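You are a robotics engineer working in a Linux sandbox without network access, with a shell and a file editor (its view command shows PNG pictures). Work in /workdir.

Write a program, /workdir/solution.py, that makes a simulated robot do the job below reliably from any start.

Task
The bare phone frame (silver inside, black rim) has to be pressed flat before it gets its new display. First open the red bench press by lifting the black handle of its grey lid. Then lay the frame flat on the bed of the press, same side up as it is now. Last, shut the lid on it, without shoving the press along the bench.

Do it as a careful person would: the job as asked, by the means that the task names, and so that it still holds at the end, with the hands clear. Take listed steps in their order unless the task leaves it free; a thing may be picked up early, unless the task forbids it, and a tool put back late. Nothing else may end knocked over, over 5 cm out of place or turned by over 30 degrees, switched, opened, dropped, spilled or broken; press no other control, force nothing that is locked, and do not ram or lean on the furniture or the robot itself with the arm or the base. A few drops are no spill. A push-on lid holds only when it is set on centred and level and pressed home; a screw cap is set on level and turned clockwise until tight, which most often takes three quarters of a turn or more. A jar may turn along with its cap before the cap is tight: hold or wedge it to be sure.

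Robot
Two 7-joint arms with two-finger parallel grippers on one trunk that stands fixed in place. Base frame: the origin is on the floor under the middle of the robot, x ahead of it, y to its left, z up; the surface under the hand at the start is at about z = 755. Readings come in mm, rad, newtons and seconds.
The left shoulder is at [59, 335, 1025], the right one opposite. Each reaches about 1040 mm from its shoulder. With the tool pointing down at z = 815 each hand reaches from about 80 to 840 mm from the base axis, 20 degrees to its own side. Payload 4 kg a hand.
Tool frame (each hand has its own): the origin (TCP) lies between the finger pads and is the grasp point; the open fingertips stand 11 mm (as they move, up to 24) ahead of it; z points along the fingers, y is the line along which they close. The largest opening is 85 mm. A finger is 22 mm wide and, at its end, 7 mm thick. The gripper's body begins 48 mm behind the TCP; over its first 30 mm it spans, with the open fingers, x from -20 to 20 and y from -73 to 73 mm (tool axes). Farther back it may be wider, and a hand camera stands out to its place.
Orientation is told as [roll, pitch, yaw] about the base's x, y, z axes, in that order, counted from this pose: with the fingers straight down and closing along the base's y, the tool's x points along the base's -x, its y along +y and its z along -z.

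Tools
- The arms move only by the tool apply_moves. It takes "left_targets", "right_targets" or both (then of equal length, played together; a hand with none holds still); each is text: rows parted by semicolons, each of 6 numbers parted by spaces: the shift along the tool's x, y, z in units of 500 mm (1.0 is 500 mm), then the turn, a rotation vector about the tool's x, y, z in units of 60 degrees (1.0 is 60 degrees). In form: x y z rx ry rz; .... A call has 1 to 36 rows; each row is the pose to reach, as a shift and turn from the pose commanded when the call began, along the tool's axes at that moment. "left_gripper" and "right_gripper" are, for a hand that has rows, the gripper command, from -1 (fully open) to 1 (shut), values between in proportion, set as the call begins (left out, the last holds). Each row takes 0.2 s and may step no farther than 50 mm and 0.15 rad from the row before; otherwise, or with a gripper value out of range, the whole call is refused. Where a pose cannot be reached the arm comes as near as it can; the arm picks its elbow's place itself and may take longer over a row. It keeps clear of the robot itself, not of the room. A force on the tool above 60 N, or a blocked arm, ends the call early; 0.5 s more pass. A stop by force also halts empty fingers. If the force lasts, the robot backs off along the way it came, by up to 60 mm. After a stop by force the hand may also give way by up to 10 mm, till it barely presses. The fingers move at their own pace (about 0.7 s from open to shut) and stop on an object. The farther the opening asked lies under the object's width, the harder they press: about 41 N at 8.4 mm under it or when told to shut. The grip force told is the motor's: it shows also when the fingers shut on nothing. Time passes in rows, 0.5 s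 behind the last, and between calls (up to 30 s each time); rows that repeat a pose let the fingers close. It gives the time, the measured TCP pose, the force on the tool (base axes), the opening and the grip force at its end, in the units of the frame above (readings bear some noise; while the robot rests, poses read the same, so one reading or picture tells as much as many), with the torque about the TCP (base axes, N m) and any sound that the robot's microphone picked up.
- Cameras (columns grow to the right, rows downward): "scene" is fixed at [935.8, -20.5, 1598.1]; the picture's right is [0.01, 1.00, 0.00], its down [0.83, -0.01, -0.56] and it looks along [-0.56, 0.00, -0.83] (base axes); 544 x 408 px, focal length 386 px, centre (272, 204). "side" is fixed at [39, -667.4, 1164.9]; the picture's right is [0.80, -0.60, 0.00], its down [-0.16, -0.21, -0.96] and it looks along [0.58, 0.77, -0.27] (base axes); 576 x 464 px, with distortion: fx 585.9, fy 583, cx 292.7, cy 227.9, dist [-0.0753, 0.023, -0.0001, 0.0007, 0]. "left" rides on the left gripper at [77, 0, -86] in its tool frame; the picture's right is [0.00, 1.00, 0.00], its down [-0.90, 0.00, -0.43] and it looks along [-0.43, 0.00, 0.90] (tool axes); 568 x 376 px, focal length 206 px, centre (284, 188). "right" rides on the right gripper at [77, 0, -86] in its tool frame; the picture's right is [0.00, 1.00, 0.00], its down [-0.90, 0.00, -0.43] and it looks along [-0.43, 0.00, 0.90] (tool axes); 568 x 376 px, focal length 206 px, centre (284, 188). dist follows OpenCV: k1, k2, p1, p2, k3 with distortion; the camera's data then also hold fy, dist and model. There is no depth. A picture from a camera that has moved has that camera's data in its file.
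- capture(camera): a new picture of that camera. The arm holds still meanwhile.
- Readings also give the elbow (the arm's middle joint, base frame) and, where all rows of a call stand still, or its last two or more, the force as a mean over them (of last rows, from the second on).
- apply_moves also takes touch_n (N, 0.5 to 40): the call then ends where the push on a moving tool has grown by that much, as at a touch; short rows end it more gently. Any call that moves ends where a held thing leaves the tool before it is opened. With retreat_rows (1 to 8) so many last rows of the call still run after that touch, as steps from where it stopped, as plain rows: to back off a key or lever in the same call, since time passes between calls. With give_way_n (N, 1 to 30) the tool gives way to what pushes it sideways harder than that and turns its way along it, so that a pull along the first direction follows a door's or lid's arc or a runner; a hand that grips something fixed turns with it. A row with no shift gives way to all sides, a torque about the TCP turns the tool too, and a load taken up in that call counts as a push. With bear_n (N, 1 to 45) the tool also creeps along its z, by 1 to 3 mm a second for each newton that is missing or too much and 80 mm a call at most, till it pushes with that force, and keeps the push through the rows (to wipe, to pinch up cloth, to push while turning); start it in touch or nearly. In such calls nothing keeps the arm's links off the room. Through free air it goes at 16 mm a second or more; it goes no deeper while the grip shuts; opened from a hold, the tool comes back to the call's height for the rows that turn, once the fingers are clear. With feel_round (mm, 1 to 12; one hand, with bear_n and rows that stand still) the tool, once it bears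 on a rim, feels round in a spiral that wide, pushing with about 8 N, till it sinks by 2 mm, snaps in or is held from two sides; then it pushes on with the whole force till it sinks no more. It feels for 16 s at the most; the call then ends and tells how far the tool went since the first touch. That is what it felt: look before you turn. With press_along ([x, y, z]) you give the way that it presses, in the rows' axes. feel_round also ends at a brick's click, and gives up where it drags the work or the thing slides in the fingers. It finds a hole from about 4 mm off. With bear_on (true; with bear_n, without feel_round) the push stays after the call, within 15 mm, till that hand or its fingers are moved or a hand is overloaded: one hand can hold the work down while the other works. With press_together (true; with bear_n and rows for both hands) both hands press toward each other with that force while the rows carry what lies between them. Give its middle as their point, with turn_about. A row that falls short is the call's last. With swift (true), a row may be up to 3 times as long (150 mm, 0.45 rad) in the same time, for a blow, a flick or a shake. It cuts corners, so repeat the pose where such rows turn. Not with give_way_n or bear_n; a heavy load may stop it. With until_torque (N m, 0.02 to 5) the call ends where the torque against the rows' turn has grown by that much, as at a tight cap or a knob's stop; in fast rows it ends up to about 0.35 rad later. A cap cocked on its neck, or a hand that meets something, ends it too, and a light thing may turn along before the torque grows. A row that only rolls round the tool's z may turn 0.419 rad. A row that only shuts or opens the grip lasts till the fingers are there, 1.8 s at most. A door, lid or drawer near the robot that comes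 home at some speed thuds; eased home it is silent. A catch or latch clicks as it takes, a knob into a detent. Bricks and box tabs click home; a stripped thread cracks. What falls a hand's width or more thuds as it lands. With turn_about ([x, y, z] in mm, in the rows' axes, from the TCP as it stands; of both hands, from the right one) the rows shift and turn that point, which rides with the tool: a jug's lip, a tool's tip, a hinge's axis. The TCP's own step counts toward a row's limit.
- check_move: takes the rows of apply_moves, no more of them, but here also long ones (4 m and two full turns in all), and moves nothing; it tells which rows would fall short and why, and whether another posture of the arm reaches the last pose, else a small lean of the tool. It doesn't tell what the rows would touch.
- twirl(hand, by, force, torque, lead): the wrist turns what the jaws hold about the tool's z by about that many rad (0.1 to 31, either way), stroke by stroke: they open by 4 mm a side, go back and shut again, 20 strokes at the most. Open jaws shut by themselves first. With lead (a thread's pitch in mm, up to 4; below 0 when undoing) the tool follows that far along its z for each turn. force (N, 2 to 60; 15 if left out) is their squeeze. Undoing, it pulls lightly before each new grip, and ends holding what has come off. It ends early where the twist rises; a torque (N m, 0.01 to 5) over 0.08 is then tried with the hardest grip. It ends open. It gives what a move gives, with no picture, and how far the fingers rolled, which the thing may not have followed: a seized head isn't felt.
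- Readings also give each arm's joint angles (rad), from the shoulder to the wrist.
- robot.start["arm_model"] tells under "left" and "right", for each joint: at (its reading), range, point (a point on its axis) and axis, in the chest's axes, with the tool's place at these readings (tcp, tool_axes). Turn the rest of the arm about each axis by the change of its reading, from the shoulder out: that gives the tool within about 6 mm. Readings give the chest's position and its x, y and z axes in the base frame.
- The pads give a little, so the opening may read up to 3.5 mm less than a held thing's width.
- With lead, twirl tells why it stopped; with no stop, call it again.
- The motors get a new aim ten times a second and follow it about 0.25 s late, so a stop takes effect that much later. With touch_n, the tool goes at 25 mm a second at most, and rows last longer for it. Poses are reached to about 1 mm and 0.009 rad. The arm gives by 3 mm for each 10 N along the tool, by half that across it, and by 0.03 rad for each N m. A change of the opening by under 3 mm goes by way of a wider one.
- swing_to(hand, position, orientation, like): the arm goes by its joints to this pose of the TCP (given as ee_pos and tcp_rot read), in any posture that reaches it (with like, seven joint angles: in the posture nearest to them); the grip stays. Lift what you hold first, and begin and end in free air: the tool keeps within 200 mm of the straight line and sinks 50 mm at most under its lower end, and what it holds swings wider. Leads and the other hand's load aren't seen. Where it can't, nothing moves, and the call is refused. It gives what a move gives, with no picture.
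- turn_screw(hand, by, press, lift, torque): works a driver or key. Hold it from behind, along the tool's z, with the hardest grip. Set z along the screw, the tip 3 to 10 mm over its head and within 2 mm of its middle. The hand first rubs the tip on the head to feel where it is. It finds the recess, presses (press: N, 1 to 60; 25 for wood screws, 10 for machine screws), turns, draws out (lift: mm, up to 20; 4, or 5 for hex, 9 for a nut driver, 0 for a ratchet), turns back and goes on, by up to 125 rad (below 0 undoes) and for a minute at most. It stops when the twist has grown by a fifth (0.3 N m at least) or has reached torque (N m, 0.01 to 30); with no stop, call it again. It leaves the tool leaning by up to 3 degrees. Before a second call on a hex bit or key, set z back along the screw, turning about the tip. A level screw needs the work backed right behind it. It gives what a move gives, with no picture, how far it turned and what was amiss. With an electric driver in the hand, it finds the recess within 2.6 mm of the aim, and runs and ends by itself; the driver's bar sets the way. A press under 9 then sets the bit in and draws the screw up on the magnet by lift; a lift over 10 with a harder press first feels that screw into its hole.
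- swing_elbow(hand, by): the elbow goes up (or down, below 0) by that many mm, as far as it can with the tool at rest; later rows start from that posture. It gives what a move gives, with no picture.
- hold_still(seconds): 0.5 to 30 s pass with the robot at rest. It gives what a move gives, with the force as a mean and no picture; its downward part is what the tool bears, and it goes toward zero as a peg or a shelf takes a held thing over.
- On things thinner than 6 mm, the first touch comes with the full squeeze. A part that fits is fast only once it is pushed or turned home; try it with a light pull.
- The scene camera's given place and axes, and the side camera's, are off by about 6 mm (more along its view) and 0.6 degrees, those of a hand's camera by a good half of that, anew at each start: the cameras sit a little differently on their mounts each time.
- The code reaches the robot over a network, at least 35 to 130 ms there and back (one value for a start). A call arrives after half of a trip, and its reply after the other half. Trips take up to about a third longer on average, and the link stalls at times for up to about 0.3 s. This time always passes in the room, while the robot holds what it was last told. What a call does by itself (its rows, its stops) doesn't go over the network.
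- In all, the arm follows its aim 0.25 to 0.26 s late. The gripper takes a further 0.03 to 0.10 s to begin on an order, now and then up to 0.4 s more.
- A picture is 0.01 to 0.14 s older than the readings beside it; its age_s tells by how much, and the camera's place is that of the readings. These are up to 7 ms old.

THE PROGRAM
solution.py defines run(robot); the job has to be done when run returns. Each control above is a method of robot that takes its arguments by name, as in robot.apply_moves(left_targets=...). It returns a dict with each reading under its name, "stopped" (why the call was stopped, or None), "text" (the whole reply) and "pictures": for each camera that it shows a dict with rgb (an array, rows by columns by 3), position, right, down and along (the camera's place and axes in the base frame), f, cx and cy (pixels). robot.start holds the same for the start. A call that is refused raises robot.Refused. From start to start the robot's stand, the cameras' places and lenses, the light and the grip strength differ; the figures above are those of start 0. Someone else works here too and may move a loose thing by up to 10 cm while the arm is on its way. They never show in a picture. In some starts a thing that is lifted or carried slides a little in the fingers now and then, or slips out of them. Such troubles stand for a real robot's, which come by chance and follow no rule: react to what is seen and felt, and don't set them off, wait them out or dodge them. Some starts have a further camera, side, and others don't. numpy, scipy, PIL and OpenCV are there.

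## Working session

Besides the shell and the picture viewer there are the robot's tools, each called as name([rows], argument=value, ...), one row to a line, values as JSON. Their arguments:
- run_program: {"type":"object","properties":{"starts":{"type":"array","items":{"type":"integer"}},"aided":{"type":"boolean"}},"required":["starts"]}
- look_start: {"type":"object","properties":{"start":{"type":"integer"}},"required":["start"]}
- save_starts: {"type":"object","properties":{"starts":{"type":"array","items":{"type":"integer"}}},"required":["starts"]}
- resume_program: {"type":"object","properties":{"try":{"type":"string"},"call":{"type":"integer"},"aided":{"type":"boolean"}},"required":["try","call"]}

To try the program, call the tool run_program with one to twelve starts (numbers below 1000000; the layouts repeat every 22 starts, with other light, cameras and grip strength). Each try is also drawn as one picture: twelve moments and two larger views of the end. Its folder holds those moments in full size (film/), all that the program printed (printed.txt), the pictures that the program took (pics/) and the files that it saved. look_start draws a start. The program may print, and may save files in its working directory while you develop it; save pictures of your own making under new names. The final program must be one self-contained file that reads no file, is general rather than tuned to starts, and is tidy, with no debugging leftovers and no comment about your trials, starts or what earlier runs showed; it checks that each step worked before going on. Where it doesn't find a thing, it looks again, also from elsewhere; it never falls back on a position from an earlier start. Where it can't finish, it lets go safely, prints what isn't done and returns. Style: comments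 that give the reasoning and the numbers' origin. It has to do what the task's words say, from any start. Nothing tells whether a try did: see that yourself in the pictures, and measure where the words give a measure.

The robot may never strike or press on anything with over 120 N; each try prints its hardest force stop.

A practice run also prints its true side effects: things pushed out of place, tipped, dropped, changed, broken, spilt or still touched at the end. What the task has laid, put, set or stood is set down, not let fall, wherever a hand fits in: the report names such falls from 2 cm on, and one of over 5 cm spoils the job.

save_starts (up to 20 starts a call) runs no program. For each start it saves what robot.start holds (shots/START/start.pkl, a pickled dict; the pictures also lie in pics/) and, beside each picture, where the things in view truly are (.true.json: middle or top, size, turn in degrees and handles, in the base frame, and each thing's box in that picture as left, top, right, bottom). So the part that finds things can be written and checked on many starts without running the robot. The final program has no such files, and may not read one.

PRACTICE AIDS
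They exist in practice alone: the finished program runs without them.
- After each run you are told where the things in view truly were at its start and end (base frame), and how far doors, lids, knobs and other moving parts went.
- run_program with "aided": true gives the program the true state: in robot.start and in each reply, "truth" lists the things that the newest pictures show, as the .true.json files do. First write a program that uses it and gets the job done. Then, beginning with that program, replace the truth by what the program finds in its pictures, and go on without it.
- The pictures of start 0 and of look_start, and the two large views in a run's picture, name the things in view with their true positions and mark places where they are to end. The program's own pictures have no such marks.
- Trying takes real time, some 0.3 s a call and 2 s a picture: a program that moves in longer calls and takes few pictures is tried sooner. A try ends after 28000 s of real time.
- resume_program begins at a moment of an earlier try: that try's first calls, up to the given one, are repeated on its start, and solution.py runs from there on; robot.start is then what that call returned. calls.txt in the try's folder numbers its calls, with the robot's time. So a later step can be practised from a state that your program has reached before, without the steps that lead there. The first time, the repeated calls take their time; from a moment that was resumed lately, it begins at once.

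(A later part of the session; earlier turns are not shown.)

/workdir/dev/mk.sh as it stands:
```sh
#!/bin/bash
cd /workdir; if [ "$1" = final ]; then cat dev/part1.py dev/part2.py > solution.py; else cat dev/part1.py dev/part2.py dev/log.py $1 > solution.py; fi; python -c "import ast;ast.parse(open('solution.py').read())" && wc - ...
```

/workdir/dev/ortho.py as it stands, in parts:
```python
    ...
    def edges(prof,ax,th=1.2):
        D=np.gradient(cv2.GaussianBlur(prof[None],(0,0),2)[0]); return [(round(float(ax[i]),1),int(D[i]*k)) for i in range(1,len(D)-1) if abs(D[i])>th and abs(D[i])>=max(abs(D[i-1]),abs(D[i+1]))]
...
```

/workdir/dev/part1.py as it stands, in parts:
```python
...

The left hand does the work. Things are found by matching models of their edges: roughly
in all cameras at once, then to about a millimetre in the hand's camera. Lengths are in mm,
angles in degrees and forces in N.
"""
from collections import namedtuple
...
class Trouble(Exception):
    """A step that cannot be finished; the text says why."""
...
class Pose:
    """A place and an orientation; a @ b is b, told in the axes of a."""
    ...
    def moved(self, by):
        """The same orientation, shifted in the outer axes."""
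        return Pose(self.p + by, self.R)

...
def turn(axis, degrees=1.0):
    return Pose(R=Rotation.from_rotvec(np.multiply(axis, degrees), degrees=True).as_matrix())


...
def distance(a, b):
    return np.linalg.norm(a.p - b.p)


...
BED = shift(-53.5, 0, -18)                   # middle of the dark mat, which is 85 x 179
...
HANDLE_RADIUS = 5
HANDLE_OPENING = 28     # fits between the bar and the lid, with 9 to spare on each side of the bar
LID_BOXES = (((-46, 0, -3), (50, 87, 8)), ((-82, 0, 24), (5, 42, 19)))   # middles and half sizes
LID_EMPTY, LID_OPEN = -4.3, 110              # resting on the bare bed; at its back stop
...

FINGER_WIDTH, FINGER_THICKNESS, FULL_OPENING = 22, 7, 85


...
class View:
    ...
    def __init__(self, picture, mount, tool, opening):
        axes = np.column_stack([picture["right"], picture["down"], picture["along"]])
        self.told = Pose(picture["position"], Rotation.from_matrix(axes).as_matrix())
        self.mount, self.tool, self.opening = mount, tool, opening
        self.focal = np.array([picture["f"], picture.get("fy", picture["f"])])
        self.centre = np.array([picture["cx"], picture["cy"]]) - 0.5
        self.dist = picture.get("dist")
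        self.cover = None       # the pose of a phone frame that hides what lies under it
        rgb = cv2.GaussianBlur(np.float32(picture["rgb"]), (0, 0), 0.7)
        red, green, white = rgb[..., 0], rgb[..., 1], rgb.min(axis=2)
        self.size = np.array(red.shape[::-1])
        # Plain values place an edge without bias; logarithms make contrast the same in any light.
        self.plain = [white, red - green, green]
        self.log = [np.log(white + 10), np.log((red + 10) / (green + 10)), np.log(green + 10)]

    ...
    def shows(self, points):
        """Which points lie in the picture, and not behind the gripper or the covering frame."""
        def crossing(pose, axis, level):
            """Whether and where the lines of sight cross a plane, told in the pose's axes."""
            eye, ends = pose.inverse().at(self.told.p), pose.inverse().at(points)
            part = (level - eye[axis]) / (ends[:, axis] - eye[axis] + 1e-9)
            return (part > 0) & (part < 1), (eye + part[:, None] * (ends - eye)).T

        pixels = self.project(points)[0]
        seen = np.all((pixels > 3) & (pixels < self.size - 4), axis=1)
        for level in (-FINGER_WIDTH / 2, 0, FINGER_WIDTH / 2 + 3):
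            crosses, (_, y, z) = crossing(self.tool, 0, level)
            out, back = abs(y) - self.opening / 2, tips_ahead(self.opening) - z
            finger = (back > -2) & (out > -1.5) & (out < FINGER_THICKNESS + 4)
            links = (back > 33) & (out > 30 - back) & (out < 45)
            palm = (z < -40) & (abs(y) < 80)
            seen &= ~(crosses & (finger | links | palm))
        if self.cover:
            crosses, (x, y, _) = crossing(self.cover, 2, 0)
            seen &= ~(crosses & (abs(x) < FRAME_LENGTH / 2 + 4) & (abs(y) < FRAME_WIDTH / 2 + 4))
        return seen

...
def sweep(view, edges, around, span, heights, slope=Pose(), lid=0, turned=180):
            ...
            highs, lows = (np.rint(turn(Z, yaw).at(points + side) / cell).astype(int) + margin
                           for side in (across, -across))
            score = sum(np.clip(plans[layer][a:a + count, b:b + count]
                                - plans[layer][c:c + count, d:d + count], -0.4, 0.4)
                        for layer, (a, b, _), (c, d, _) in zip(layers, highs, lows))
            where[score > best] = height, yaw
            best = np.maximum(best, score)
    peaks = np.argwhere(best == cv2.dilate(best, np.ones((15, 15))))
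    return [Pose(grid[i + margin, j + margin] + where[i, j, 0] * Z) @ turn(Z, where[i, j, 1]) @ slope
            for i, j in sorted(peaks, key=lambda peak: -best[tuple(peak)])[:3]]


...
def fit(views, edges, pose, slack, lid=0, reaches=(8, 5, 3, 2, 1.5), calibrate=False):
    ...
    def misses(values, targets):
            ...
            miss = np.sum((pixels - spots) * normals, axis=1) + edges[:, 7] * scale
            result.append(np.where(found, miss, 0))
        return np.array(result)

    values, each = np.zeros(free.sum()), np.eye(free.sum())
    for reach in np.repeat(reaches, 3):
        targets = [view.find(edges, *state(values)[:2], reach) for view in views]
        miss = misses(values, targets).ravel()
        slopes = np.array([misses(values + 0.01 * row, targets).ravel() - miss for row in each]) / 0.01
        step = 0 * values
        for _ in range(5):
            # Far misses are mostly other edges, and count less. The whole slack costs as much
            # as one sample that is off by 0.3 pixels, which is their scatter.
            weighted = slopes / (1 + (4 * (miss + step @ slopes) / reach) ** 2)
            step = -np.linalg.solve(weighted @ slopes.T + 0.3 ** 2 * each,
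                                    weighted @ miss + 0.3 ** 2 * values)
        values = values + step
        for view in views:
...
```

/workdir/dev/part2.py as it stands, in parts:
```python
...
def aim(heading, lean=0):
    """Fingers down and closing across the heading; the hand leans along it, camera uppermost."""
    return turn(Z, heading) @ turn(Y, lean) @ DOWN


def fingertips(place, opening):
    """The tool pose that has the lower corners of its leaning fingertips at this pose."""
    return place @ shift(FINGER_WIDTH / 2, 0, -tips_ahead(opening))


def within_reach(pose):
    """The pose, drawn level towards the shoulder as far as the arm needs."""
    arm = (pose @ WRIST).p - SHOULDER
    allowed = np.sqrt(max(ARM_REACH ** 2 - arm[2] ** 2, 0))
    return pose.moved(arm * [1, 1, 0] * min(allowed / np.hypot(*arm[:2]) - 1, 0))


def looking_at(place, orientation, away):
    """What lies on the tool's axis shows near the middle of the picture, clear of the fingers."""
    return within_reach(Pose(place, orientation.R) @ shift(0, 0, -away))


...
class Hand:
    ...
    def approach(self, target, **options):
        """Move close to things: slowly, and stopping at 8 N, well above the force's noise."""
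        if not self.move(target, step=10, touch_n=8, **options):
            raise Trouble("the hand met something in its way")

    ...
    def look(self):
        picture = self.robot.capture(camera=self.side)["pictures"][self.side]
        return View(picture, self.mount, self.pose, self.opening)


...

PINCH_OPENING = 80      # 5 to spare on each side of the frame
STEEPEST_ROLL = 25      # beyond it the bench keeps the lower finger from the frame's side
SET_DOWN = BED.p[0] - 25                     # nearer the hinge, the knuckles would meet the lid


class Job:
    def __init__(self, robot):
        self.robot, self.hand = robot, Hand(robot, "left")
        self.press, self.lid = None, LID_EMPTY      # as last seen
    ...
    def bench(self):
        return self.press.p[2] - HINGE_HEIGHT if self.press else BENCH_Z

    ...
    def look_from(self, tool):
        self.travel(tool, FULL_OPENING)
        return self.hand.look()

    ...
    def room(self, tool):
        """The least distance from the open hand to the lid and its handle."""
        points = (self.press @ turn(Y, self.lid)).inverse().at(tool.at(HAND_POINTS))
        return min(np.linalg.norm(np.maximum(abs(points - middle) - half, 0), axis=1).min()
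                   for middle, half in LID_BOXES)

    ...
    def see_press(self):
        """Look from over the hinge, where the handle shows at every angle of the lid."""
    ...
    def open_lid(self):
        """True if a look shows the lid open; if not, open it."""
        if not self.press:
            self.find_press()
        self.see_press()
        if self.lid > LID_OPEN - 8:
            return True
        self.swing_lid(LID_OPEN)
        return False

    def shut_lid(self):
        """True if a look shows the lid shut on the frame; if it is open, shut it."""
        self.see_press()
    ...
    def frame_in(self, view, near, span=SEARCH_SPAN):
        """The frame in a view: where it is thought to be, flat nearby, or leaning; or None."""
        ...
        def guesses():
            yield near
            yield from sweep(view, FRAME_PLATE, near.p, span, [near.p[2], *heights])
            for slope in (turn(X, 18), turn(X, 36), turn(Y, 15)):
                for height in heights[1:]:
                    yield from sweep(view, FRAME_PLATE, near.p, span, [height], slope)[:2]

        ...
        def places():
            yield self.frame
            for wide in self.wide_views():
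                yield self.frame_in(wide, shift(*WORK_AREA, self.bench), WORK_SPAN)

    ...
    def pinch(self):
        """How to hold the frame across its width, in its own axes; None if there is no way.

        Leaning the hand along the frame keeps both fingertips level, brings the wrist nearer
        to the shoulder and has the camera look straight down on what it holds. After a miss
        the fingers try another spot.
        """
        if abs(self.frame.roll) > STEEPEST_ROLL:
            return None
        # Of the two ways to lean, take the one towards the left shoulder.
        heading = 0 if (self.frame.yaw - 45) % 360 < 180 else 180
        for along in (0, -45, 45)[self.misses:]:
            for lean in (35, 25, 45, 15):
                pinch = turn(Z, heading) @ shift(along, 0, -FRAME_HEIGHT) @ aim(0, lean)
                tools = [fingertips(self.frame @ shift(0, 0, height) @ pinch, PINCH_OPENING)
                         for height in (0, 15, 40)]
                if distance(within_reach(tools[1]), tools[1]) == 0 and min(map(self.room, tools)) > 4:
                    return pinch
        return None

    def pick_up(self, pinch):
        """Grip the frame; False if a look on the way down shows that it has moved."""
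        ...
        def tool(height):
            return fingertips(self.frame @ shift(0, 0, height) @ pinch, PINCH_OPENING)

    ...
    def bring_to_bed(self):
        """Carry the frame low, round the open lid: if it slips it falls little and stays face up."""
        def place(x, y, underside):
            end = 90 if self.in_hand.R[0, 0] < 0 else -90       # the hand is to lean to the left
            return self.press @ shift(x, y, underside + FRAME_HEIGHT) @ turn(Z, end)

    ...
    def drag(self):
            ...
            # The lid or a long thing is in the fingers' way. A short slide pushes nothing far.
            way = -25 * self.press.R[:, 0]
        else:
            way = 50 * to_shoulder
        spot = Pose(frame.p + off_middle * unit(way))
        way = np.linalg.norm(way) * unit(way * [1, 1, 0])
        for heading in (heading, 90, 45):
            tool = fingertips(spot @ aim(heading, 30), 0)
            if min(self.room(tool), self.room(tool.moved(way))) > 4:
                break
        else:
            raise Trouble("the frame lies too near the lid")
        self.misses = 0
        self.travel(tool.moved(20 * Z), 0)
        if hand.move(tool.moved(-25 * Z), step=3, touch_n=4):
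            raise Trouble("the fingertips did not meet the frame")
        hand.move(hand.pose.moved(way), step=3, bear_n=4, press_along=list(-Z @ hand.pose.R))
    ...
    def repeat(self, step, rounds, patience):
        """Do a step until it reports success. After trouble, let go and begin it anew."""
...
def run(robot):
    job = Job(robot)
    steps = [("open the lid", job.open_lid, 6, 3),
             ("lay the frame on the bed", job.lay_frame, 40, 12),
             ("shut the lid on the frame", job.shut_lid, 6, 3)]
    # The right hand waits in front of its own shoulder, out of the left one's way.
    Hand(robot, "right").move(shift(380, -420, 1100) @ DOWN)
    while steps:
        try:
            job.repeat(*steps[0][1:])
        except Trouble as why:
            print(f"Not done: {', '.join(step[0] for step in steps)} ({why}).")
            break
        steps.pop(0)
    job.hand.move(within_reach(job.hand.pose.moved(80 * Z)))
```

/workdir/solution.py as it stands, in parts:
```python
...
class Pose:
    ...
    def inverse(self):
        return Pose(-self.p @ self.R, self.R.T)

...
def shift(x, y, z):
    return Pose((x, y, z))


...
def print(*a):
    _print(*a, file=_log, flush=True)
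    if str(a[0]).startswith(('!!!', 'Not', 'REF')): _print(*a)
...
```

```bash
cd /workdir; cp dev/part1.py dev/part1_b.py; cp dev/part2.py dev/part2_b.py; python - <<'E'
def rep(a,b):
    global s
    assert s.count(a)==1,(a,s.count(a)); s=s.replace(a,b)
s=open('dev/part1.py').read()
rep('''The left hand does the work. Things are found by matching models of their edges: roughly
in all cameras at once, then to about a millimetre in the hand's camera. Lengths are in mm,
angles in degrees and forces in N.
''','''The left hand does the work, and its camera does the looking: it comes close enough to place
things to about a millimetre, by matching models of their edges. Each step looks, does what the
look calls for and looks again, so a slip or a moved thing only costs another round.

Lengths are in mm, angles in degrees and forces in N.
''')
rep("HANDLE_OPENING = 28     # fits between the bar and the lid, with 9 to spare on each side of the bar\n","")
rep("LID_BOXES = (((-46, 0, -3), (50, 87, 8)), ((-82, 0, 24), (5, 42, 19)))   # middles and half sizes",
    "# Boxes round the lid and round its handle: middle and half size.\nLID_BOXES = (((-46, 0, -3), (50, 87, 8)), ((-82, 0, 24), (5, 42, 19)))")
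rep("FINGER_WIDTH, FINGER_THICKNESS, FULL_OPENING = 22, 7, 85\n","FINGER_WIDTH, FINGER_THICKNESS, FULL_OPENING = 22, 7, 85     # from the robot's description\n")
rep('''    return [Pose(grid[i + margin, j + margin] + where[i, j, 0] * Z) @ turn(Z, where[i, j, 1]) @ slope
            for i, j in sorted(peaks, key=lambda peak: -best[tuple(peak)])[:3]]
''','''    return [Pose(grid[i + margin, j + margin] + where[i, j, 0] * Z) @ turn(Z, where[i, j, 1])
            @ slope for i, j in sorted(peaks, key=lambda peak: -best[tuple(peak)])[:3]]
''')
rep('''        slopes = np.array([misses(values + 0.01 * row, targets).ravel() - miss for row in each]) / 0.01
''','''        slopes = np.array([(misses(values + 0.01 * row, targets).ravel() - miss) / 0.01
                           for row in each])
''')
rep('''        self.centre = np.array([picture["cx"], picture["cy"]]) - 0.5
''','''        self.centre = np.array([picture["cx"], picture["cy"]]) - 0.5    # counted in array indices
''')
rep('''        for level in (-FINGER_WIDTH / 2, 0, FINGER_WIDTH / 2 + 3):
''','''        # The gripper is taken as three slices, each with a margin of a few mm round it.
        for level in (-FINGER_WIDTH / 2, 0, FINGER_WIDTH / 2 + 3):
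''')
open('dev/part1.py','w').write(s)

s=open('dev/part2.py').read()
rep('''PINCH_OPENING = 80      # 5 to spare on each side of the frame
''','''HANDLE_OPENING = 28     # 9 to spare on each side of the bar; a finger still fits under it
PINCH_OPENING = 80      # 5 to spare on each side of the frame
LEAST_ROOM = 4          # between hand and lid: the errors of the arm and of the fit together
''')
rep('''                if distance(within_reach(tools[1]), tools[1]) == 0 and min(map(self.room, tools)) > 4:
''','''                reached = distance(within_reach(tools[1]), tools[1]) == 0
                if reached and min(map(self.room, tools)) > LEAST_ROOM:
''')
rep("self.room(tool.moved(way))) > 4:","self.room(tool.moved(way))) > LEAST_ROOM:")
rep('''        self.see_press()
        # On the flat frame the lid lies level; on the bare bed it sinks 4.3 degrees lower.
        if self.lid < LID_EMPTY + 1:
            raise Trouble("the frame is not under the lid")
        if self.lid < 2:
            return True
''','''        self.see_press()
        # On the flat frame the lid lies level. On the bare bed it sinks 4.3 degrees lower;
        # then the frame has been moved away meanwhile and must be fetched again.
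        if self.lid < LID_EMPTY + 1.3:
            self.repeat(self.lay_frame, *FRAME_TRIES)
        elif self.lid < 2:
            return True
''')
rep('''SET_DOWN = BED.p[0] - 25                     # nearer the hinge, the knuckles would meet the lid
''','''SET_DOWN = BED.p[0] - 25                     # nearer the hinge, the knuckles would meet the lid

# Rounds of a step, and troubles in a row, before it is given up. The lid needs two rounds and
# the frame three; each slip, missed pinch or slide of the frame takes one more.
LID_TRIES, FRAME_TRIES = (6, 3), (40, 12)
''')
rep('''    steps = [("open the lid", job.open_lid, 6, 3),
             ("lay the frame on the bed", job.lay_frame, 40, 12),
             ("shut the lid on the frame", job.shut_lid, 6, 3)]
''','''    steps = [("open the lid", job.open_lid, *LID_TRIES),
             ("lay the frame on the bed", job.lay_frame, *FRAME_TRIES),
             ("shut the lid on the frame", job.shut_lid, *LID_TRIES)]
''')
rep('''        steps.pop(0)
    job.hand''','''        steps.pop(0)
    # Done or not, the hand is empty by now; it ends well over everything.
    job.hand''')
open('dev/part2.py','w').write(s)
E
dev/mk.sh final; awk 'length>100{print FILENAME": "FNR": "length}' solution.py; python -m pyflakes solution.py 2>&1 | head; sed -n '/^# -* the hand/,$p' solution.py
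```

```text
915 solution.py
solution.py: 771: 101
python3.13: No module named pyflakes
# ------------------------------------------------------------------------------ the hand

DOWN = Pose(R=np.diag([-1.0, 1.0, -1.0]))    # the tool at roll, pitch and yaw 0
SHOULDER = np.array([59, 335, 1025])         # the left one, from the robot's description
WRIST = shift(0, 0, -310)                    # from the arm's model
ARM_REACH = 722         # shoulder to wrist; the arm's model gives 735 with a straight elbow


def aim(heading, lean=0):
    """Fingers down and closing across the heading; the hand leans along it, camera uppermost."""
    return turn(Z, heading) @ turn(Y, lean) @ DOWN


def fingertips(place, opening):
    """The tool pose that has the lower corners of its leaning fingertips at this pose."""
    return place @ shift(FINGER_WIDTH / 2, 0, -tips_ahead(opening))


def within_reach(pose):
    """The pose, drawn level towards the shoulder as far as the arm needs."""
    arm = (pose @ WRIST).p - SHOULDER
    allowed = np.sqrt(max(ARM_REACH ** 2 - arm[2] ** 2, 0))
    return pose.moved(arm * [1, 1, 0] * min(allowed / np.hypot(*arm[:2]) - 1, 0))


def looking_at(place, orientation, away):
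    """What lies on the tool's axis shows near the middle of the picture, clear of the fingers."""
    return within_reach(Pose(place, orientation.R) @ shift(0, 0, -away))


def hand_points():
    """Points all through the open hand: fingers, knuckles, body, wrist and camera."""
    backs = (-12, 10, 45, 78, 90, 200)
    half_x, half_y = (11, 11, 15, 20, 42, 45), (47, 52, 71, 71, 45, 45)
    body = [(x * np.interp(back, backs, half_x), y * np.interp(back, backs, half_y), -back)
            for back in range(-12, 200, 8) for x in np.linspace(-1, 1, 7)
            for y in np.linspace(-1, 1, 13) if back < 90 or x * x + y * y < 1.2]
    camera = [(x, y, z) for x in (60, 80, 100) for y in range(-45, 46, 15) for z in (-75, -100)]
    return np.array(body + camera)


HAND_POINTS = hand_points()


class Hand:
    """One arm, moved by poses in the base frame."""

    def __init__(self, robot, side):
        self.robot, self.side, self.reply = robot, side, robot.start
        self.mount = Pose()     # how far the camera sits from where it is said to

    @property
    def pose(self):
        turned = Rotation.from_euler("xyz", self.reply[self.side + "_tcp_rot"]).as_matrix()
        return Pose(self.reply[self.side + "_ee_pos"], turned) @ DOWN

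    @property
    def opening(self):
        return self.reply[self.side + "_width"]

    def play(self, poses, opening=None, start=None, **options):
        """Go through the poses, one to a row; False if a stop or the arm's reach cut that short.

        Rows count from the measured pose, which takes out the arm's standing error. Under a
        load the arm gives way; then start tells the pose that it was last sent to.
        """
        start = start or self.pose
        if opening is not None:
            options[self.side + "_gripper"] = 1 - 2 * opening / FULL_OPENING
        for first in range(0, len(poses), 36):
            batch = poses[first:first + 36]
            steps = [start.inverse() @ pose for pose in batch]
            options[self.side + "_targets"] = "; ".join(
                " ".join(f"{value:.6f}" for value in (*step.p / 500, *step.rotvec / 60))
                for step in steps)
            self.reply = self.robot.apply_moves(**options)
            start = batch[-1]
            if self.reply["stopped"] or distance(self.pose, start) > 12:
                return False
        return True

    def move(self, *targets, step=40, **options):
        """Straight lines through the targets, in rows of at most step mm and 7 degrees."""
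        poses, last = [], self.pose
        for target in targets:
            turning = (last.inverse() @ target).rotvec
            count = int(max(distance(last, target) / step, np.linalg.norm(turning) / 7)) + 1
            poses += [last.moved((target.p - last.p) * part) @ turn(turning, part)
                      for part in np.arange(1, count + 1) / count]
            last = target
        return self.play(poses, **options)

    def approach(self, target, **options):
        """Move close to things: slowly, and stopping at 8 N, well above the force's noise."""
        if not self.move(target, step=10, touch_n=8, **options):
            raise Trouble("the hand met something in its way")

    def travel(self, target, level, opening):
        """Up to a level that clears what lies between, across, and down to the target."""
        up, over = (within_reach(pose.moved(max(level - pose.p[2], 0) * Z))
                    for pose in (self.pose, target))
        risen = distance(self.pose, up) < 5 or self.move(up)
        if not (risen and self.move(over, opening=opening)):
            raise Trouble("the arm was stopped on its way")
        if distance(over, target) > 1:
            self.approach(target)

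    def grip(self, opening):
        # Four rows outlast the fingers' delay and travel.
        self.play([self.pose] * 4, opening)

    def look(self):
        picture = self.robot.capture(camera=self.side)["pictures"][self.side]
        return View(picture, self.mount, self.pose, self.opening)


# ------------------------------------------------------------------------------- the job

WORK_AREA, WORK_SPAN = (580, 0), 400         # the stretch of bench that the arms can reach
LOOKOUTS = ((540, 120), (480, -100), (620, 20), (400, 200))      # spread over it
SEARCH_SPAN = 130       # a thing may have been moved by 100 since it was last seen
TRUSTED, CERTAIN = 0.5, 0.65                 # qualities of a fit; chance gives about 0.4

HANDLE_OPENING = 28     # 9 to spare on each side of the bar; a finger still fits under it
PINCH_OPENING = 80      # 5 to spare on each side of the frame
LEAST_ROOM = 4          # between hand and lid: the errors of the arm and of the fit together
STEEPEST_ROLL = 25      # beyond it the bench keeps the lower finger from the frame's side
SET_DOWN = BED.p[0] - 25                     # nearer the hinge, the knuckles would meet the lid

# Rounds of a step, and troubles in a row, before it is given up. The lid needs two rounds and
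# the frame three; each slip, missed pinch or slide of the frame takes one more.
LID_TRIES, FRAME_TRIES = (6, 3), (40, 12)


class Job:
    def __init__(self, robot):
        self.robot, self.hand = robot, Hand(robot, "left")
        self.press, self.lid = None, LID_EMPTY      # as last seen
        self.frame = None                           # as last seen or let go
        self.holding = None                         # "lid" or "frame"
        self.in_hand = None                         # the held frame, in the tool's axes
        self.laid = False                           # whether the hand set it on the bed
        self.misses = 0                             # failed pinches of it where it now lies
        self.setbacks = 0                           # troubles since the work last got further

    @property
    def bench(self):
        return self.press.p[2] - HINGE_HEIGHT if self.press else BENCH_Z

    def travel(self, tool, opening):
        # The open lid stands 130 over the bench; this leaves the fingertips 25 over that.
        self.hand.travel(tool, self.bench + 180, opening)

    def look_from(self, tool):
        self.travel(tool, FULL_OPENING)
        return self.hand.look()

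    def wide_views(self):
        """Pictures from one lookout after another, well over anything that stands on a bench."""
        for x, y in LOOKOUTS:
            # At a lean of 25 degrees the camera looks straight down.
            yield self.look_from(shift(x, y, self.bench + 330) @ aim(90, 25))

    def room(self, tool):
        """The least distance from the open hand to the lid and its handle."""
        points = (self.press @ turn(Y, self.lid)).inverse().at(tool.at(HAND_POINTS))
        return min(np.linalg.norm(np.maximum(abs(points - middle) - half, 0), axis=1).min()
                   for middle, half in LID_BOXES)

    # ---- the press

    def press_in(self, view, near, lids, span=SEARCH_SPAN, slack=SLOPE_HELD):
        """The press in a view, where it is thought to be or else around there; or None."""
        def fits():
            for lid in lids:
                yield fit([view], press_edges(lid), near, slack, lid)
            for lid in lids:
                # Its outline is much the same from behind; but it stands to be worked from here.
                for guess in sweep(view, press_edges(lid), near.p, span, [near.p[2]], lid=lid,
                                   turned=60):
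                    yield fit([view], press_edges(lid), guess, slack, lid)

        seen = best_of(fits(), CERTAIN)
        return seen if seen.quality > TRUSTED else None

    def find_press(self):
        """Look from afar, then from three sides. That also tells how the hand's camera sits."""
        middle = shift(*WORK_AREA, BENCH_Z + HINGE_HEIGHT)
        for wide in self.wide_views():
            views, seen = [wide], self.press_in(wide, middle, [LID_EMPTY], WORK_SPAN)
            for orientation in (aim(0), aim(90), aim(90, 40)):
                if seen:
                    views.append(self.look_from(looking_at(seen.pose.at(BED.p), orientation, 165)))
                    seen = self.press_in(views[-1], seen.pose, [LID_EMPTY])
            if seen:
                seen = fit(views, press_edges(LID_EMPTY), seen.pose, SLOPE_HELD, LID_EMPTY,
                           calibrate=True)
                if seen.quality > CERTAIN:
                    self.press, self.hand.mount = seen.pose, seen.mount
                    return
        raise Trouble("the press was not found")

    def see_press(self):
        """Look from over the hinge, where the handle shows at every angle of the lid."""
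        for spot in ((-20, 0, 0), (-70, 0, 0), (-20, 50, 0), (-40, -40, 60)):
            view = self.look_from(looking_at(self.press.at(spot), self.press @ aim(90, 20), 170))
            view.cover = self.frame
            lids = [lid_angle(view, self.press), self.lid]
            seen = self.press_in(view, self.press, lids, slack=ON_ITS_PLANE)
            if seen:
                moved = distance(seen.pose, self.press)
                self.press, self.lid = seen.pose, seen.lid
                if moved < 20:          # else it was seen from the side: look again
                    return
        raise Trouble("the press was lost from sight")

    def on_handle(self, lid):
        """The tool with its fingers round the handle's bar and the lid at this angle.

        The bar is round and rolls between the pads, so the hand need not turn with the lid. It
        leans just enough to keep the knuckles off it: 20 degrees forward, then 20 back.
        """
        lean = np.interp(lid, (LID_EMPTY, LID_OPEN), (-20, 20))
        bar = Pose((self.press @ turn(Y, lid) @ HANDLE).p, self.press.R)
        return bar @ turn(Y, lean) @ aim(90) @ shift(0, 0, -8)

    def lead_lid(self, begin, end, step, **options):
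        """Lead the held handle along its arc, by step degrees to a row."""
        angles = np.linspace(begin, end, int(abs(end - begin) / step) + 2)
        poses = [self.on_handle(angle) for angle in angles]
        return self.hand.play(poses[1:], start=poses[0], **options)

    def swing_lid(self, end):
        """Take the handle, lead the lid to one end of its way and let go."""
        hand, grasp = self.hand, self.on_handle(self.lid)
        self.travel(grasp @ shift(0, 0, -30), HANDLE_OPENING)
        hand.approach(grasp)
        self.holding = "lid"
        # 4.3 under the bar's width gives some 20 N: firm, yet the bar can roll.
        hand.grip(2 * HANDLE_RADIUS - 4.3)
        if hand.opening < 2 * HANDLE_RADIUS - 2.5:
            raise Trouble("the fingers missed the handle")
        # Ease the lid off and ease it home, until its stop or the frame takes it. The touch
        # stays far below the push that would slide the press.
        first, last = np.clip([self.lid, end], 7, LID_OPEN - 10)
        if not (self.lead_lid(self.lid, first, 1) and self.lead_lid(first, last, 4)):
            raise Trouble("the lid did not follow")
        self.lead_lid(last, end, 0.5, touch_n=6)
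        self.let_go()

    def open_lid(self):
        """True if a look shows the lid open; if not, open it."""
        if not self.press:
            self.find_press()
        self.see_press()
        if self.lid > LID_OPEN - 8:
            return True
        self.swing_lid(LID_OPEN)
        return False

    def shut_lid(self):
        """True if a look shows the lid shut on the frame; if it is open, shut it."""
        self.see_press()
        # On the flat frame the lid lies level. On the bare bed it sinks 4.3 degrees lower;
        # then the frame has been moved away meanwhile and must be fetched again.
        if self.lid < LID_EMPTY + 1.3:
            self.repeat(self.lay_frame, *FRAME_TRIES)
        elif self.lid < 2:
            return True
        self.swing_lid(LID_EMPTY)
        return False

    # ---- the frame

    def frame_in(self, view, near, span=SEARCH_SPAN):
        """The frame in a view: where it is thought to be, flat nearby, or leaning; or None."""
        # It may lie on the bench or on something as high as the press.
        heights = self.bench + FRAME_HEIGHT + np.array([0, 13, 26, 39])

        def guesses():
            yield near
            yield from sweep(view, FRAME_PLATE, near.p, span, [near.p[2], *heights])
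            for slope in (turn(X, 18), turn(X, 36), turn(Y, 15)):
                for height in heights[1:]:
                    yield from sweep(view, FRAME_PLATE, near.p, span, [height], slope)[:2]

        seen = best_of((fit_frame(view, guess) for guess in guesses()), CERTAIN)
        return seen.pose if seen.quality > TRUSTED and seen.pose.p[2] > self.bench - 15 else None

    def find_frame(self):
        """Look closely where the frame last was, or else where a wide view shows it."""
        def places():
            yield self.frame
            for wide in self.wide_views():
                yield self.frame_in(wide, shift(*WORK_AREA, self.bench), WORK_SPAN)

        for place in filter(None, places()):
            tool = looking_at(place.p, aim(90, 35), 110)
            while self.room(tool) < 15:
                tool = tool.moved(10 * Z)
            self.frame = self.frame_in(self.look_from(tool), place)
            if self.frame:
                return
        raise Trouble("the frame was not found")

    def pinch(self):
        """How to hold the frame across its width, in its own axes; None if there is no way.

        Leaning the hand along the frame keeps both fingertips level, brings the wrist nearer
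        to the shoulder and has the camera look straight down on what it holds. After a miss
        the fingers try another spot.
        """
        if abs(self.frame.roll) > STEEPEST_ROLL:
            return None
        # Of the two ways to lean, take the one towards the left shoulder.
        heading = 0 if (self.frame.yaw - 45) % 360 < 180 else 180
        for along in (0, -45, 45)[self.misses:]:
            for lean in (35, 25, 45, 15):
                pinch = turn(Z, heading) @ shift(along, 0, -FRAME_HEIGHT) @ aim(0, lean)
                tools = [fingertips(self.frame @ shift(0, 0, height) @ pinch, PINCH_OPENING)
                         for height in (0, 15, 40)]
                reached = distance(within_reach(tools[1]), tools[1]) == 0
                if reached and min(map(self.room, tools)) > LEAST_ROOM:
                    return pinch
        return None

    def pick_up(self, pinch):
        """Grip the frame; False if a look on the way down shows that it has moved."""
        hand = self.hand

        def tool(height):
            return fingertips(self.frame @ shift(0, 0, height) @ pinch, PINCH_OPENING)

        for height in (50, 15):
            self.misses += 1
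            hand.approach(within_reach(tool(height)), opening=PINCH_OPENING)
            self.misses -= 1
            before, self.frame = self.frame, self.frame_in(hand.look(), self.frame) or self.frame
            change = before.inverse() @ self.frame
            if self.frame is before or distance(before, self.frame) > 12 or abs(change.yaw) > 12:
                return False
        self.misses += 1
        hand.approach(tool(12))
        # Feel for the surface under the frame. Beside a rolled frame, the outer corner of the
        # lower finger meets it early, and closing takes that corner away from it.
        hand.move(tool(-5), step=2, touch_n=3)
        rise = np.tan(np.radians(abs(self.frame.roll)))
        gap = (PINCH_OPENING - FRAME_WIDTH) / 2
        height = (hand.pose.p - tool(0).p) @ self.frame.R[:, 2] - gap * rise
        if height > 3 + FINGER_THICKNESS * rise:
            raise Trouble("the fingers landed on something beside the frame")
        # The fingertips advance as they close; they are to end just off that surface.
        advance = tips_ahead(FRAME_WIDTH - 2) - tips_ahead(PINCH_OPENING)
        hand.move(tool(height + 0.8) @ shift(0, 0, -advance))
        self.holding, self.laid = "frame", False
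        hand.grip(0)
        self.in_hand = hand.pose.inverse() @ self.frame
        if not self.still_held():
            raise Trouble("the fingers missed the frame")
        self.misses = self.setbacks = 0
        return True

    def still_held(self):
        return abs(self.hand.opening - FRAME_WIDTH) < 4

    def carry(self, *places, **options):
        """Take the held frame through these poses, and see how it then lies in the fingers."""
        hand = self.hand
        tools = [within_reach(place @ self.in_hand.inverse()) for place in places]
        arrived = hand.move(*tools, **options)
        self.frame = hand.pose @ self.in_hand
        if not arrived or not self.still_held():
            raise Trouble("the frame slipped out or met something")
        seen = self.frame_in(hand.look(), self.frame)
        if not seen:
            raise Trouble("the frame does not show in the fingers")
        self.frame, self.in_hand = seen, hand.pose.inverse() @ seen

    def bring_to_bed(self):
        """Carry the frame low, round the open lid: if it slips it falls little and stays face up."""
        def place(x, y, underside):
            end = 90 if self.in_hand.R[0, 0] < 0 else -90       # the hand is to lean to the left
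            return self.press @ shift(x, y, underside + FRAME_HEIGHT) @ turn(Z, end)

        self.carry(self.frame.moved(8 * Z), step=5)
        x, y, z = self.press.inverse().at(self.frame.p)
        # 5 over the hinge clears the body of the press, and the small things on a bench.
        height, low = max(z - FRAME_HEIGHT, 5), BED.p[2] + 12
        way = [self.frame.moved((height + FRAME_HEIGHT - z) * Z), place(x, y, height)]
        if x > BED.p[0] + 10:
            # Pass on the right, with 30 between the lid and the leaning hand: a brush would
            # tip the lid shut. Until then keep 150 behind the hinge, as the handle reaches back
            # 70 and the knuckles 73 forward. Tall things may stand farther out, so the bend
            # begins no more than 100 before that.
            way.append(place(min(x, 250), y, height))
            y = min(y, -190)
            while self.room(place(20, y, low) @ self.in_hand.inverse()) < 30:
                y -= 5
            way.append(place(min(x, 150), y, height))
        self.carry(*way, place(SET_DOWN, y, low), step=20)
        self.carry(place(SET_DOWN, 0, low), step=15, touch_n=8)
        self.hand.approach(place(SET_DOWN, 0, low - 6) @ self.in_hand.inverse())
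        self.laid = self.still_held()
        self.let_go()

    def drag(self):
        """Slide a frame that cannot be pinched to a better place, under the shut fingertips."""
        hand, frame = self.hand, self.frame
        to_shoulder = unit((SHOULDER - frame.p) * [1, 1, 0])
        heading, off_middle = np.degrees(np.arctan2(to_shoulder[1], to_shoulder[0])), 15
        if abs(frame.roll) > 12:
            # It leans on something. Pressed at its upper edge it tips level, and slides onto that.
            way = 55 * np.sign(frame.roll) * frame.R[:, 1]
            heading, off_middle = 45 + (frame.yaw - 45) % 180, 22
        elif self.misses and self.setbacks < 6:
            # It lies close between things. Lengthwise, away from the press, it pushes none of them.
            way = max(60 * frame.R[:, 0], -60 * frame.R[:, 0],
                      key=lambda way: distance(frame.moved(way), self.press))
        elif self.misses or np.linalg.norm(frame.p - SHOULDER) < ARM_REACH:
            # The lid or a long thing is in the fingers' way. A short slide pushes nothing far.
            way = -25 * self.press.R[:, 0]
        else:
            way = 50 * to_shoulder
        spot = Pose(frame.p + off_middle * unit(way))
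        way = np.linalg.norm(way) * unit(way * [1, 1, 0])
        for heading in (heading, 90, 45):
            tool = fingertips(spot @ aim(heading, 30), 0)
            if min(self.room(tool), self.room(tool.moved(way))) > LEAST_ROOM:
                break
        else:
            raise Trouble("the frame lies too near the lid")
        self.misses = 0
        self.travel(tool.moved(20 * Z), 0)
        if hand.move(tool.moved(-25 * Z), step=3, touch_n=4):
            raise Trouble("the fingertips did not meet the frame")
        hand.move(hand.pose.moved(way), step=3, bear_n=4, press_along=list(-Z @ hand.pose.R))
        self.frame = frame.moved(way)

    def push_home(self, frame):
        """Push the frame, told in the bed's axes, to the bed's middle with two fingers set apart.

        That also squares it. The fingertips run at half the frame's height, since the arm
        keeps its height to about 2.
        """
        bed, opening = self.press @ BED, 60
        end = shift(-(FRAME_WIDTH + FINGER_WIDTH) / 2, frame.p[1], FRAME_HEIGHT / 2)
        # Begin 8 before the frame, and farther where it lies askew.
        begin = end.moved((frame.p[0] - 8 - 45 * abs(frame.R[0, 0])) * X)
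        begin, end = (bed @ place @ aim(0) @ shift(0, 0, -tips_ahead(opening))
                      for place in (begin, end))
        self.travel(begin, opening)
        self.hand.move(end, step=3, touch_n=6)
        self.hand.move(self.hand.pose.moved(-5 * bed.R[:, 0]))
        self.frame = bed @ Pose((0, *frame.p[1:]), frame.R)

    def lay_frame(self):
        """True if a look shows the frame in its place; if not, do the thing that it needs next."""
        if not self.open_lid():
            return False
        self.find_frame()
        frame = (self.press @ BED).inverse() @ self.frame
        (x, y, z), askew = frame.p, abs(frame.yaw % 180 - 90)
        # The bed has 7 to spare across the frame and 12 along it; half of that may be used.
        in_line = (abs(z - FRAME_HEIGHT) < 6 and frame.tilt < 5
                   and -45 < x < 7 and abs(y) < 6 and askew < 12)
        pinch = None if in_line and self.laid else self.pinch()
        if pinch:
            if self.pick_up(pinch):
                self.bring_to_bed()
        elif not in_line:
            self.drag()
        elif x < -3 or askew > 2:
            self.push_home(frame)
        else:
            return True
        return False

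    # ---- the whole

    def let_go(self):
        """Put down whatever is held, open the fingers just enough and draw back."""
        hand = self.hand
        if self.holding == "frame":
            if self.still_held():
                hand.move(hand.pose.moved((self.bench - hand.pose.p[2]) * Z), step=5, touch_n=3)
                self.frame = hand.pose @ self.in_hand
            if hand.opening > FRAME_WIDTH / 2:
                hand.grip(min(hand.opening + 7, FULL_OPENING))
        elif self.holding == "lid":
            hand.grip(HANDLE_OPENING)
            hand.move(hand.pose @ shift(0, 0, -30), step=10)
        self.holding = None

    def repeat(self, step, rounds, patience):
        """Do a step until it reports success. After trouble, let go and begin it anew."""
        self.setbacks = 0
        for _ in range(rounds):
            try:
                if step():
                    return
            except (Trouble, self.robot.Refused) as trouble:
                self.let_go()
                self.setbacks += 1
                if self.setbacks >= patience:
                    raise Trouble(trouble)
        raise Trouble("it did not come right")


def run(robot):
    job = Job(robot)
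    steps = [("open the lid", job.open_lid, *LID_TRIES),
             ("lay the frame on the bed", job.lay_frame, *FRAME_TRIES),
             ("shut the lid on the frame", job.shut_lid, *LID_TRIES)]
    # The right hand waits in front of its own shoulder, out of the left one's way.
    Hand(robot, "right").move(shift(380, -420, 1100) @ DOWN)
    while steps:
        try:
            job.repeat(*steps[0][1:])
        except Trouble as why:
            print(f"Not done: {', '.join(step[0] for step in steps)} ({why}).")
            break
        steps.pop(0)
    # Done or not, the hand is empty by now; it ends well over everything.
    job.hand.move(within_reach(job.hand.pose.moved(80 * Z)))
```

```bash
cd /workdir; python - <<'E'
def rep(a,b):
    global s
    assert s.count(a)==1,(a,s.count(a)); s=s.replace(a,b)
s=open('dev/part2.py').read()
a=s.index('        """Grip the frame; False if a look'); b=s.index("        hand.approach(tool(12))")
s=s[:a]+'''        """Grip the frame, looking at it twice more on the way down."""
        hand = self.hand

        def tool(height):
            return fingertips(self.frame @ shift(0, 0, height) @ pinch, PINCH_OPENING)

        self.misses += 1        # until the pinch has worked
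        for height in (50, 15):
            hand.approach(within_reach(tool(height)), opening=PINCH_OPENING)
            seen = self.frame_in(hand.look(), self.frame)
            if not seen or has_moved(self.frame, seen):
                raise Trouble("the frame has moved")
            self.frame = seen
'''+s[b:]
rep('''        self.misses = self.setbacks = 0
        return True
''','''        self.misses = self.setbacks = 0
''')
rep('''            if self.pick_up(pinch):
                self.bring_to_bed()
''','''            self.pick_up(pinch)
            self.bring_to_bed()
''')
rep('''            self.frame = self.frame_in(self.look_from(tool), place)
            if self.frame:
                return
''','''            seen = self.frame_in(self.look_from(tool), place)
            if seen:
                if self.frame and has_moved(self.frame, seen):
                    self.misses = 0
                self.frame = seen
                return
''')
rep('''class Job:
''','''def has_moved(before, after):
    """Whether two sightings differ by more than the errors of a fit: 12 mm or 12 degrees."""
    return distance(before, after) > 12 or abs((before.inverse() @ after).yaw) > 12


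class Job:
''')
rep('''                moved = distance(seen.pose, self.press)
                self.press, self.lid = seen.pose, seen.lid
                if moved < 20:          # else it was seen from the side: look again
''','''                moved = has_moved(self.press, seen.pose)
                self.press, self.lid = seen.pose, seen.lid
                if not moved:           # else it was seen from the side: look again
''')
rep('''        """Carry the frame low, round the open lid: if it slips it falls little and stays face up."""''',
    '''        """Carry the frame low, round the open lid, so that a slip leaves it unhurt and face up."""''')
rep('''        # 5 over the hinge clears the body of the press, and the small things on a bench.
''','''        # 5 over the hinge clears the body of the press and the small things on a bench; 12 over
        # the bed clears its edge even if the frame hangs a few degrees askew.
''')
rep('''        # Ease the lid off and ease it home, until its stop or the frame takes it. The touch
        # stays far below the push that would slide the press.
''','''        # Ease the lid off and ease it home, until its stop or the frame takes it. The touch
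        # stays far below the 30 N or so that would slide the press.
''')
rep('''    """Points all through the open hand: fingers, knuckles, body, wrist and camera."""
''','''    """Points all through the open hand: fingers, knuckles, body, wrist and camera.

    The sizes follow the robot's description, and its pictures where that gives none.
    """
''')
rep('''        Rows count from the measured pose, which takes out the arm's standing error. Under a
        load the arm gives way; then start tells the pose that it was last sent to.
''','''        Rows count from the measured pose, which takes out the arm's standing error. Under a
        load the arm gives way; then start tells the pose that it was last sent to. No load
        here makes it give by 12, so a larger miss means that it fell short.
''')
rep('''        # It may lie on the bench or on something as high as the press.
''','''        # It may lie on the bench or on something as high as the press. The fit mends an error
        # of some 7 in height and 10 degrees in slope, hence the steps between the guesses.
''')
rep('''            self.misses = 0
                self.frame = seen''','''            self.misses = 0
                self.frame = seen''') if False else None
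rep('''        for place in filter(None, places()):
            tool = looking_at(place.p, aim(90, 35), 110)
''','''        for place in filter(None, places()):
            # From 110 away the frame fills half the picture, and still shows if it has moved.
            tool = looking_at(place.p, aim(90, 35), 110)
''')
rep('''        to the shoulder and has the camera look straight down on what it holds. After a miss
        the fingers try another spot.
''','''        to the shoulder and has the camera look straight down on what it holds. After a miss
        the fingers try another spot, two of their widths along.
''')
open('dev/part2.py','w').write(s)
E
dev/mk.sh final; awk 'length>100{print FILENAME": "FNR": "length}' solution.py; python - <<'E'
import ast,re
src=open('/workdir/solution.py').read()
t=ast.parse(src)
names=set()
for n in ast.walk(t):
    if isinstance(n,(ast.FunctionDef,ast.ClassDef)): names.add(n.name)
    if isinstance(n,ast.Name) and isinstance(n.ctx,ast.Store): names.add(n.id)
    if isinstance(n,ast.Attribute) and isinstance(n.ctx,ast.Store): names.add(n.attr)
    if isinstance(n,ast.arg): names.add(n.arg)
print([n for n in names if len(re.findall(r'\b'+n+r'\b',src))<2])
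E
```

```text
927 solution.py
['__matmul__']
```

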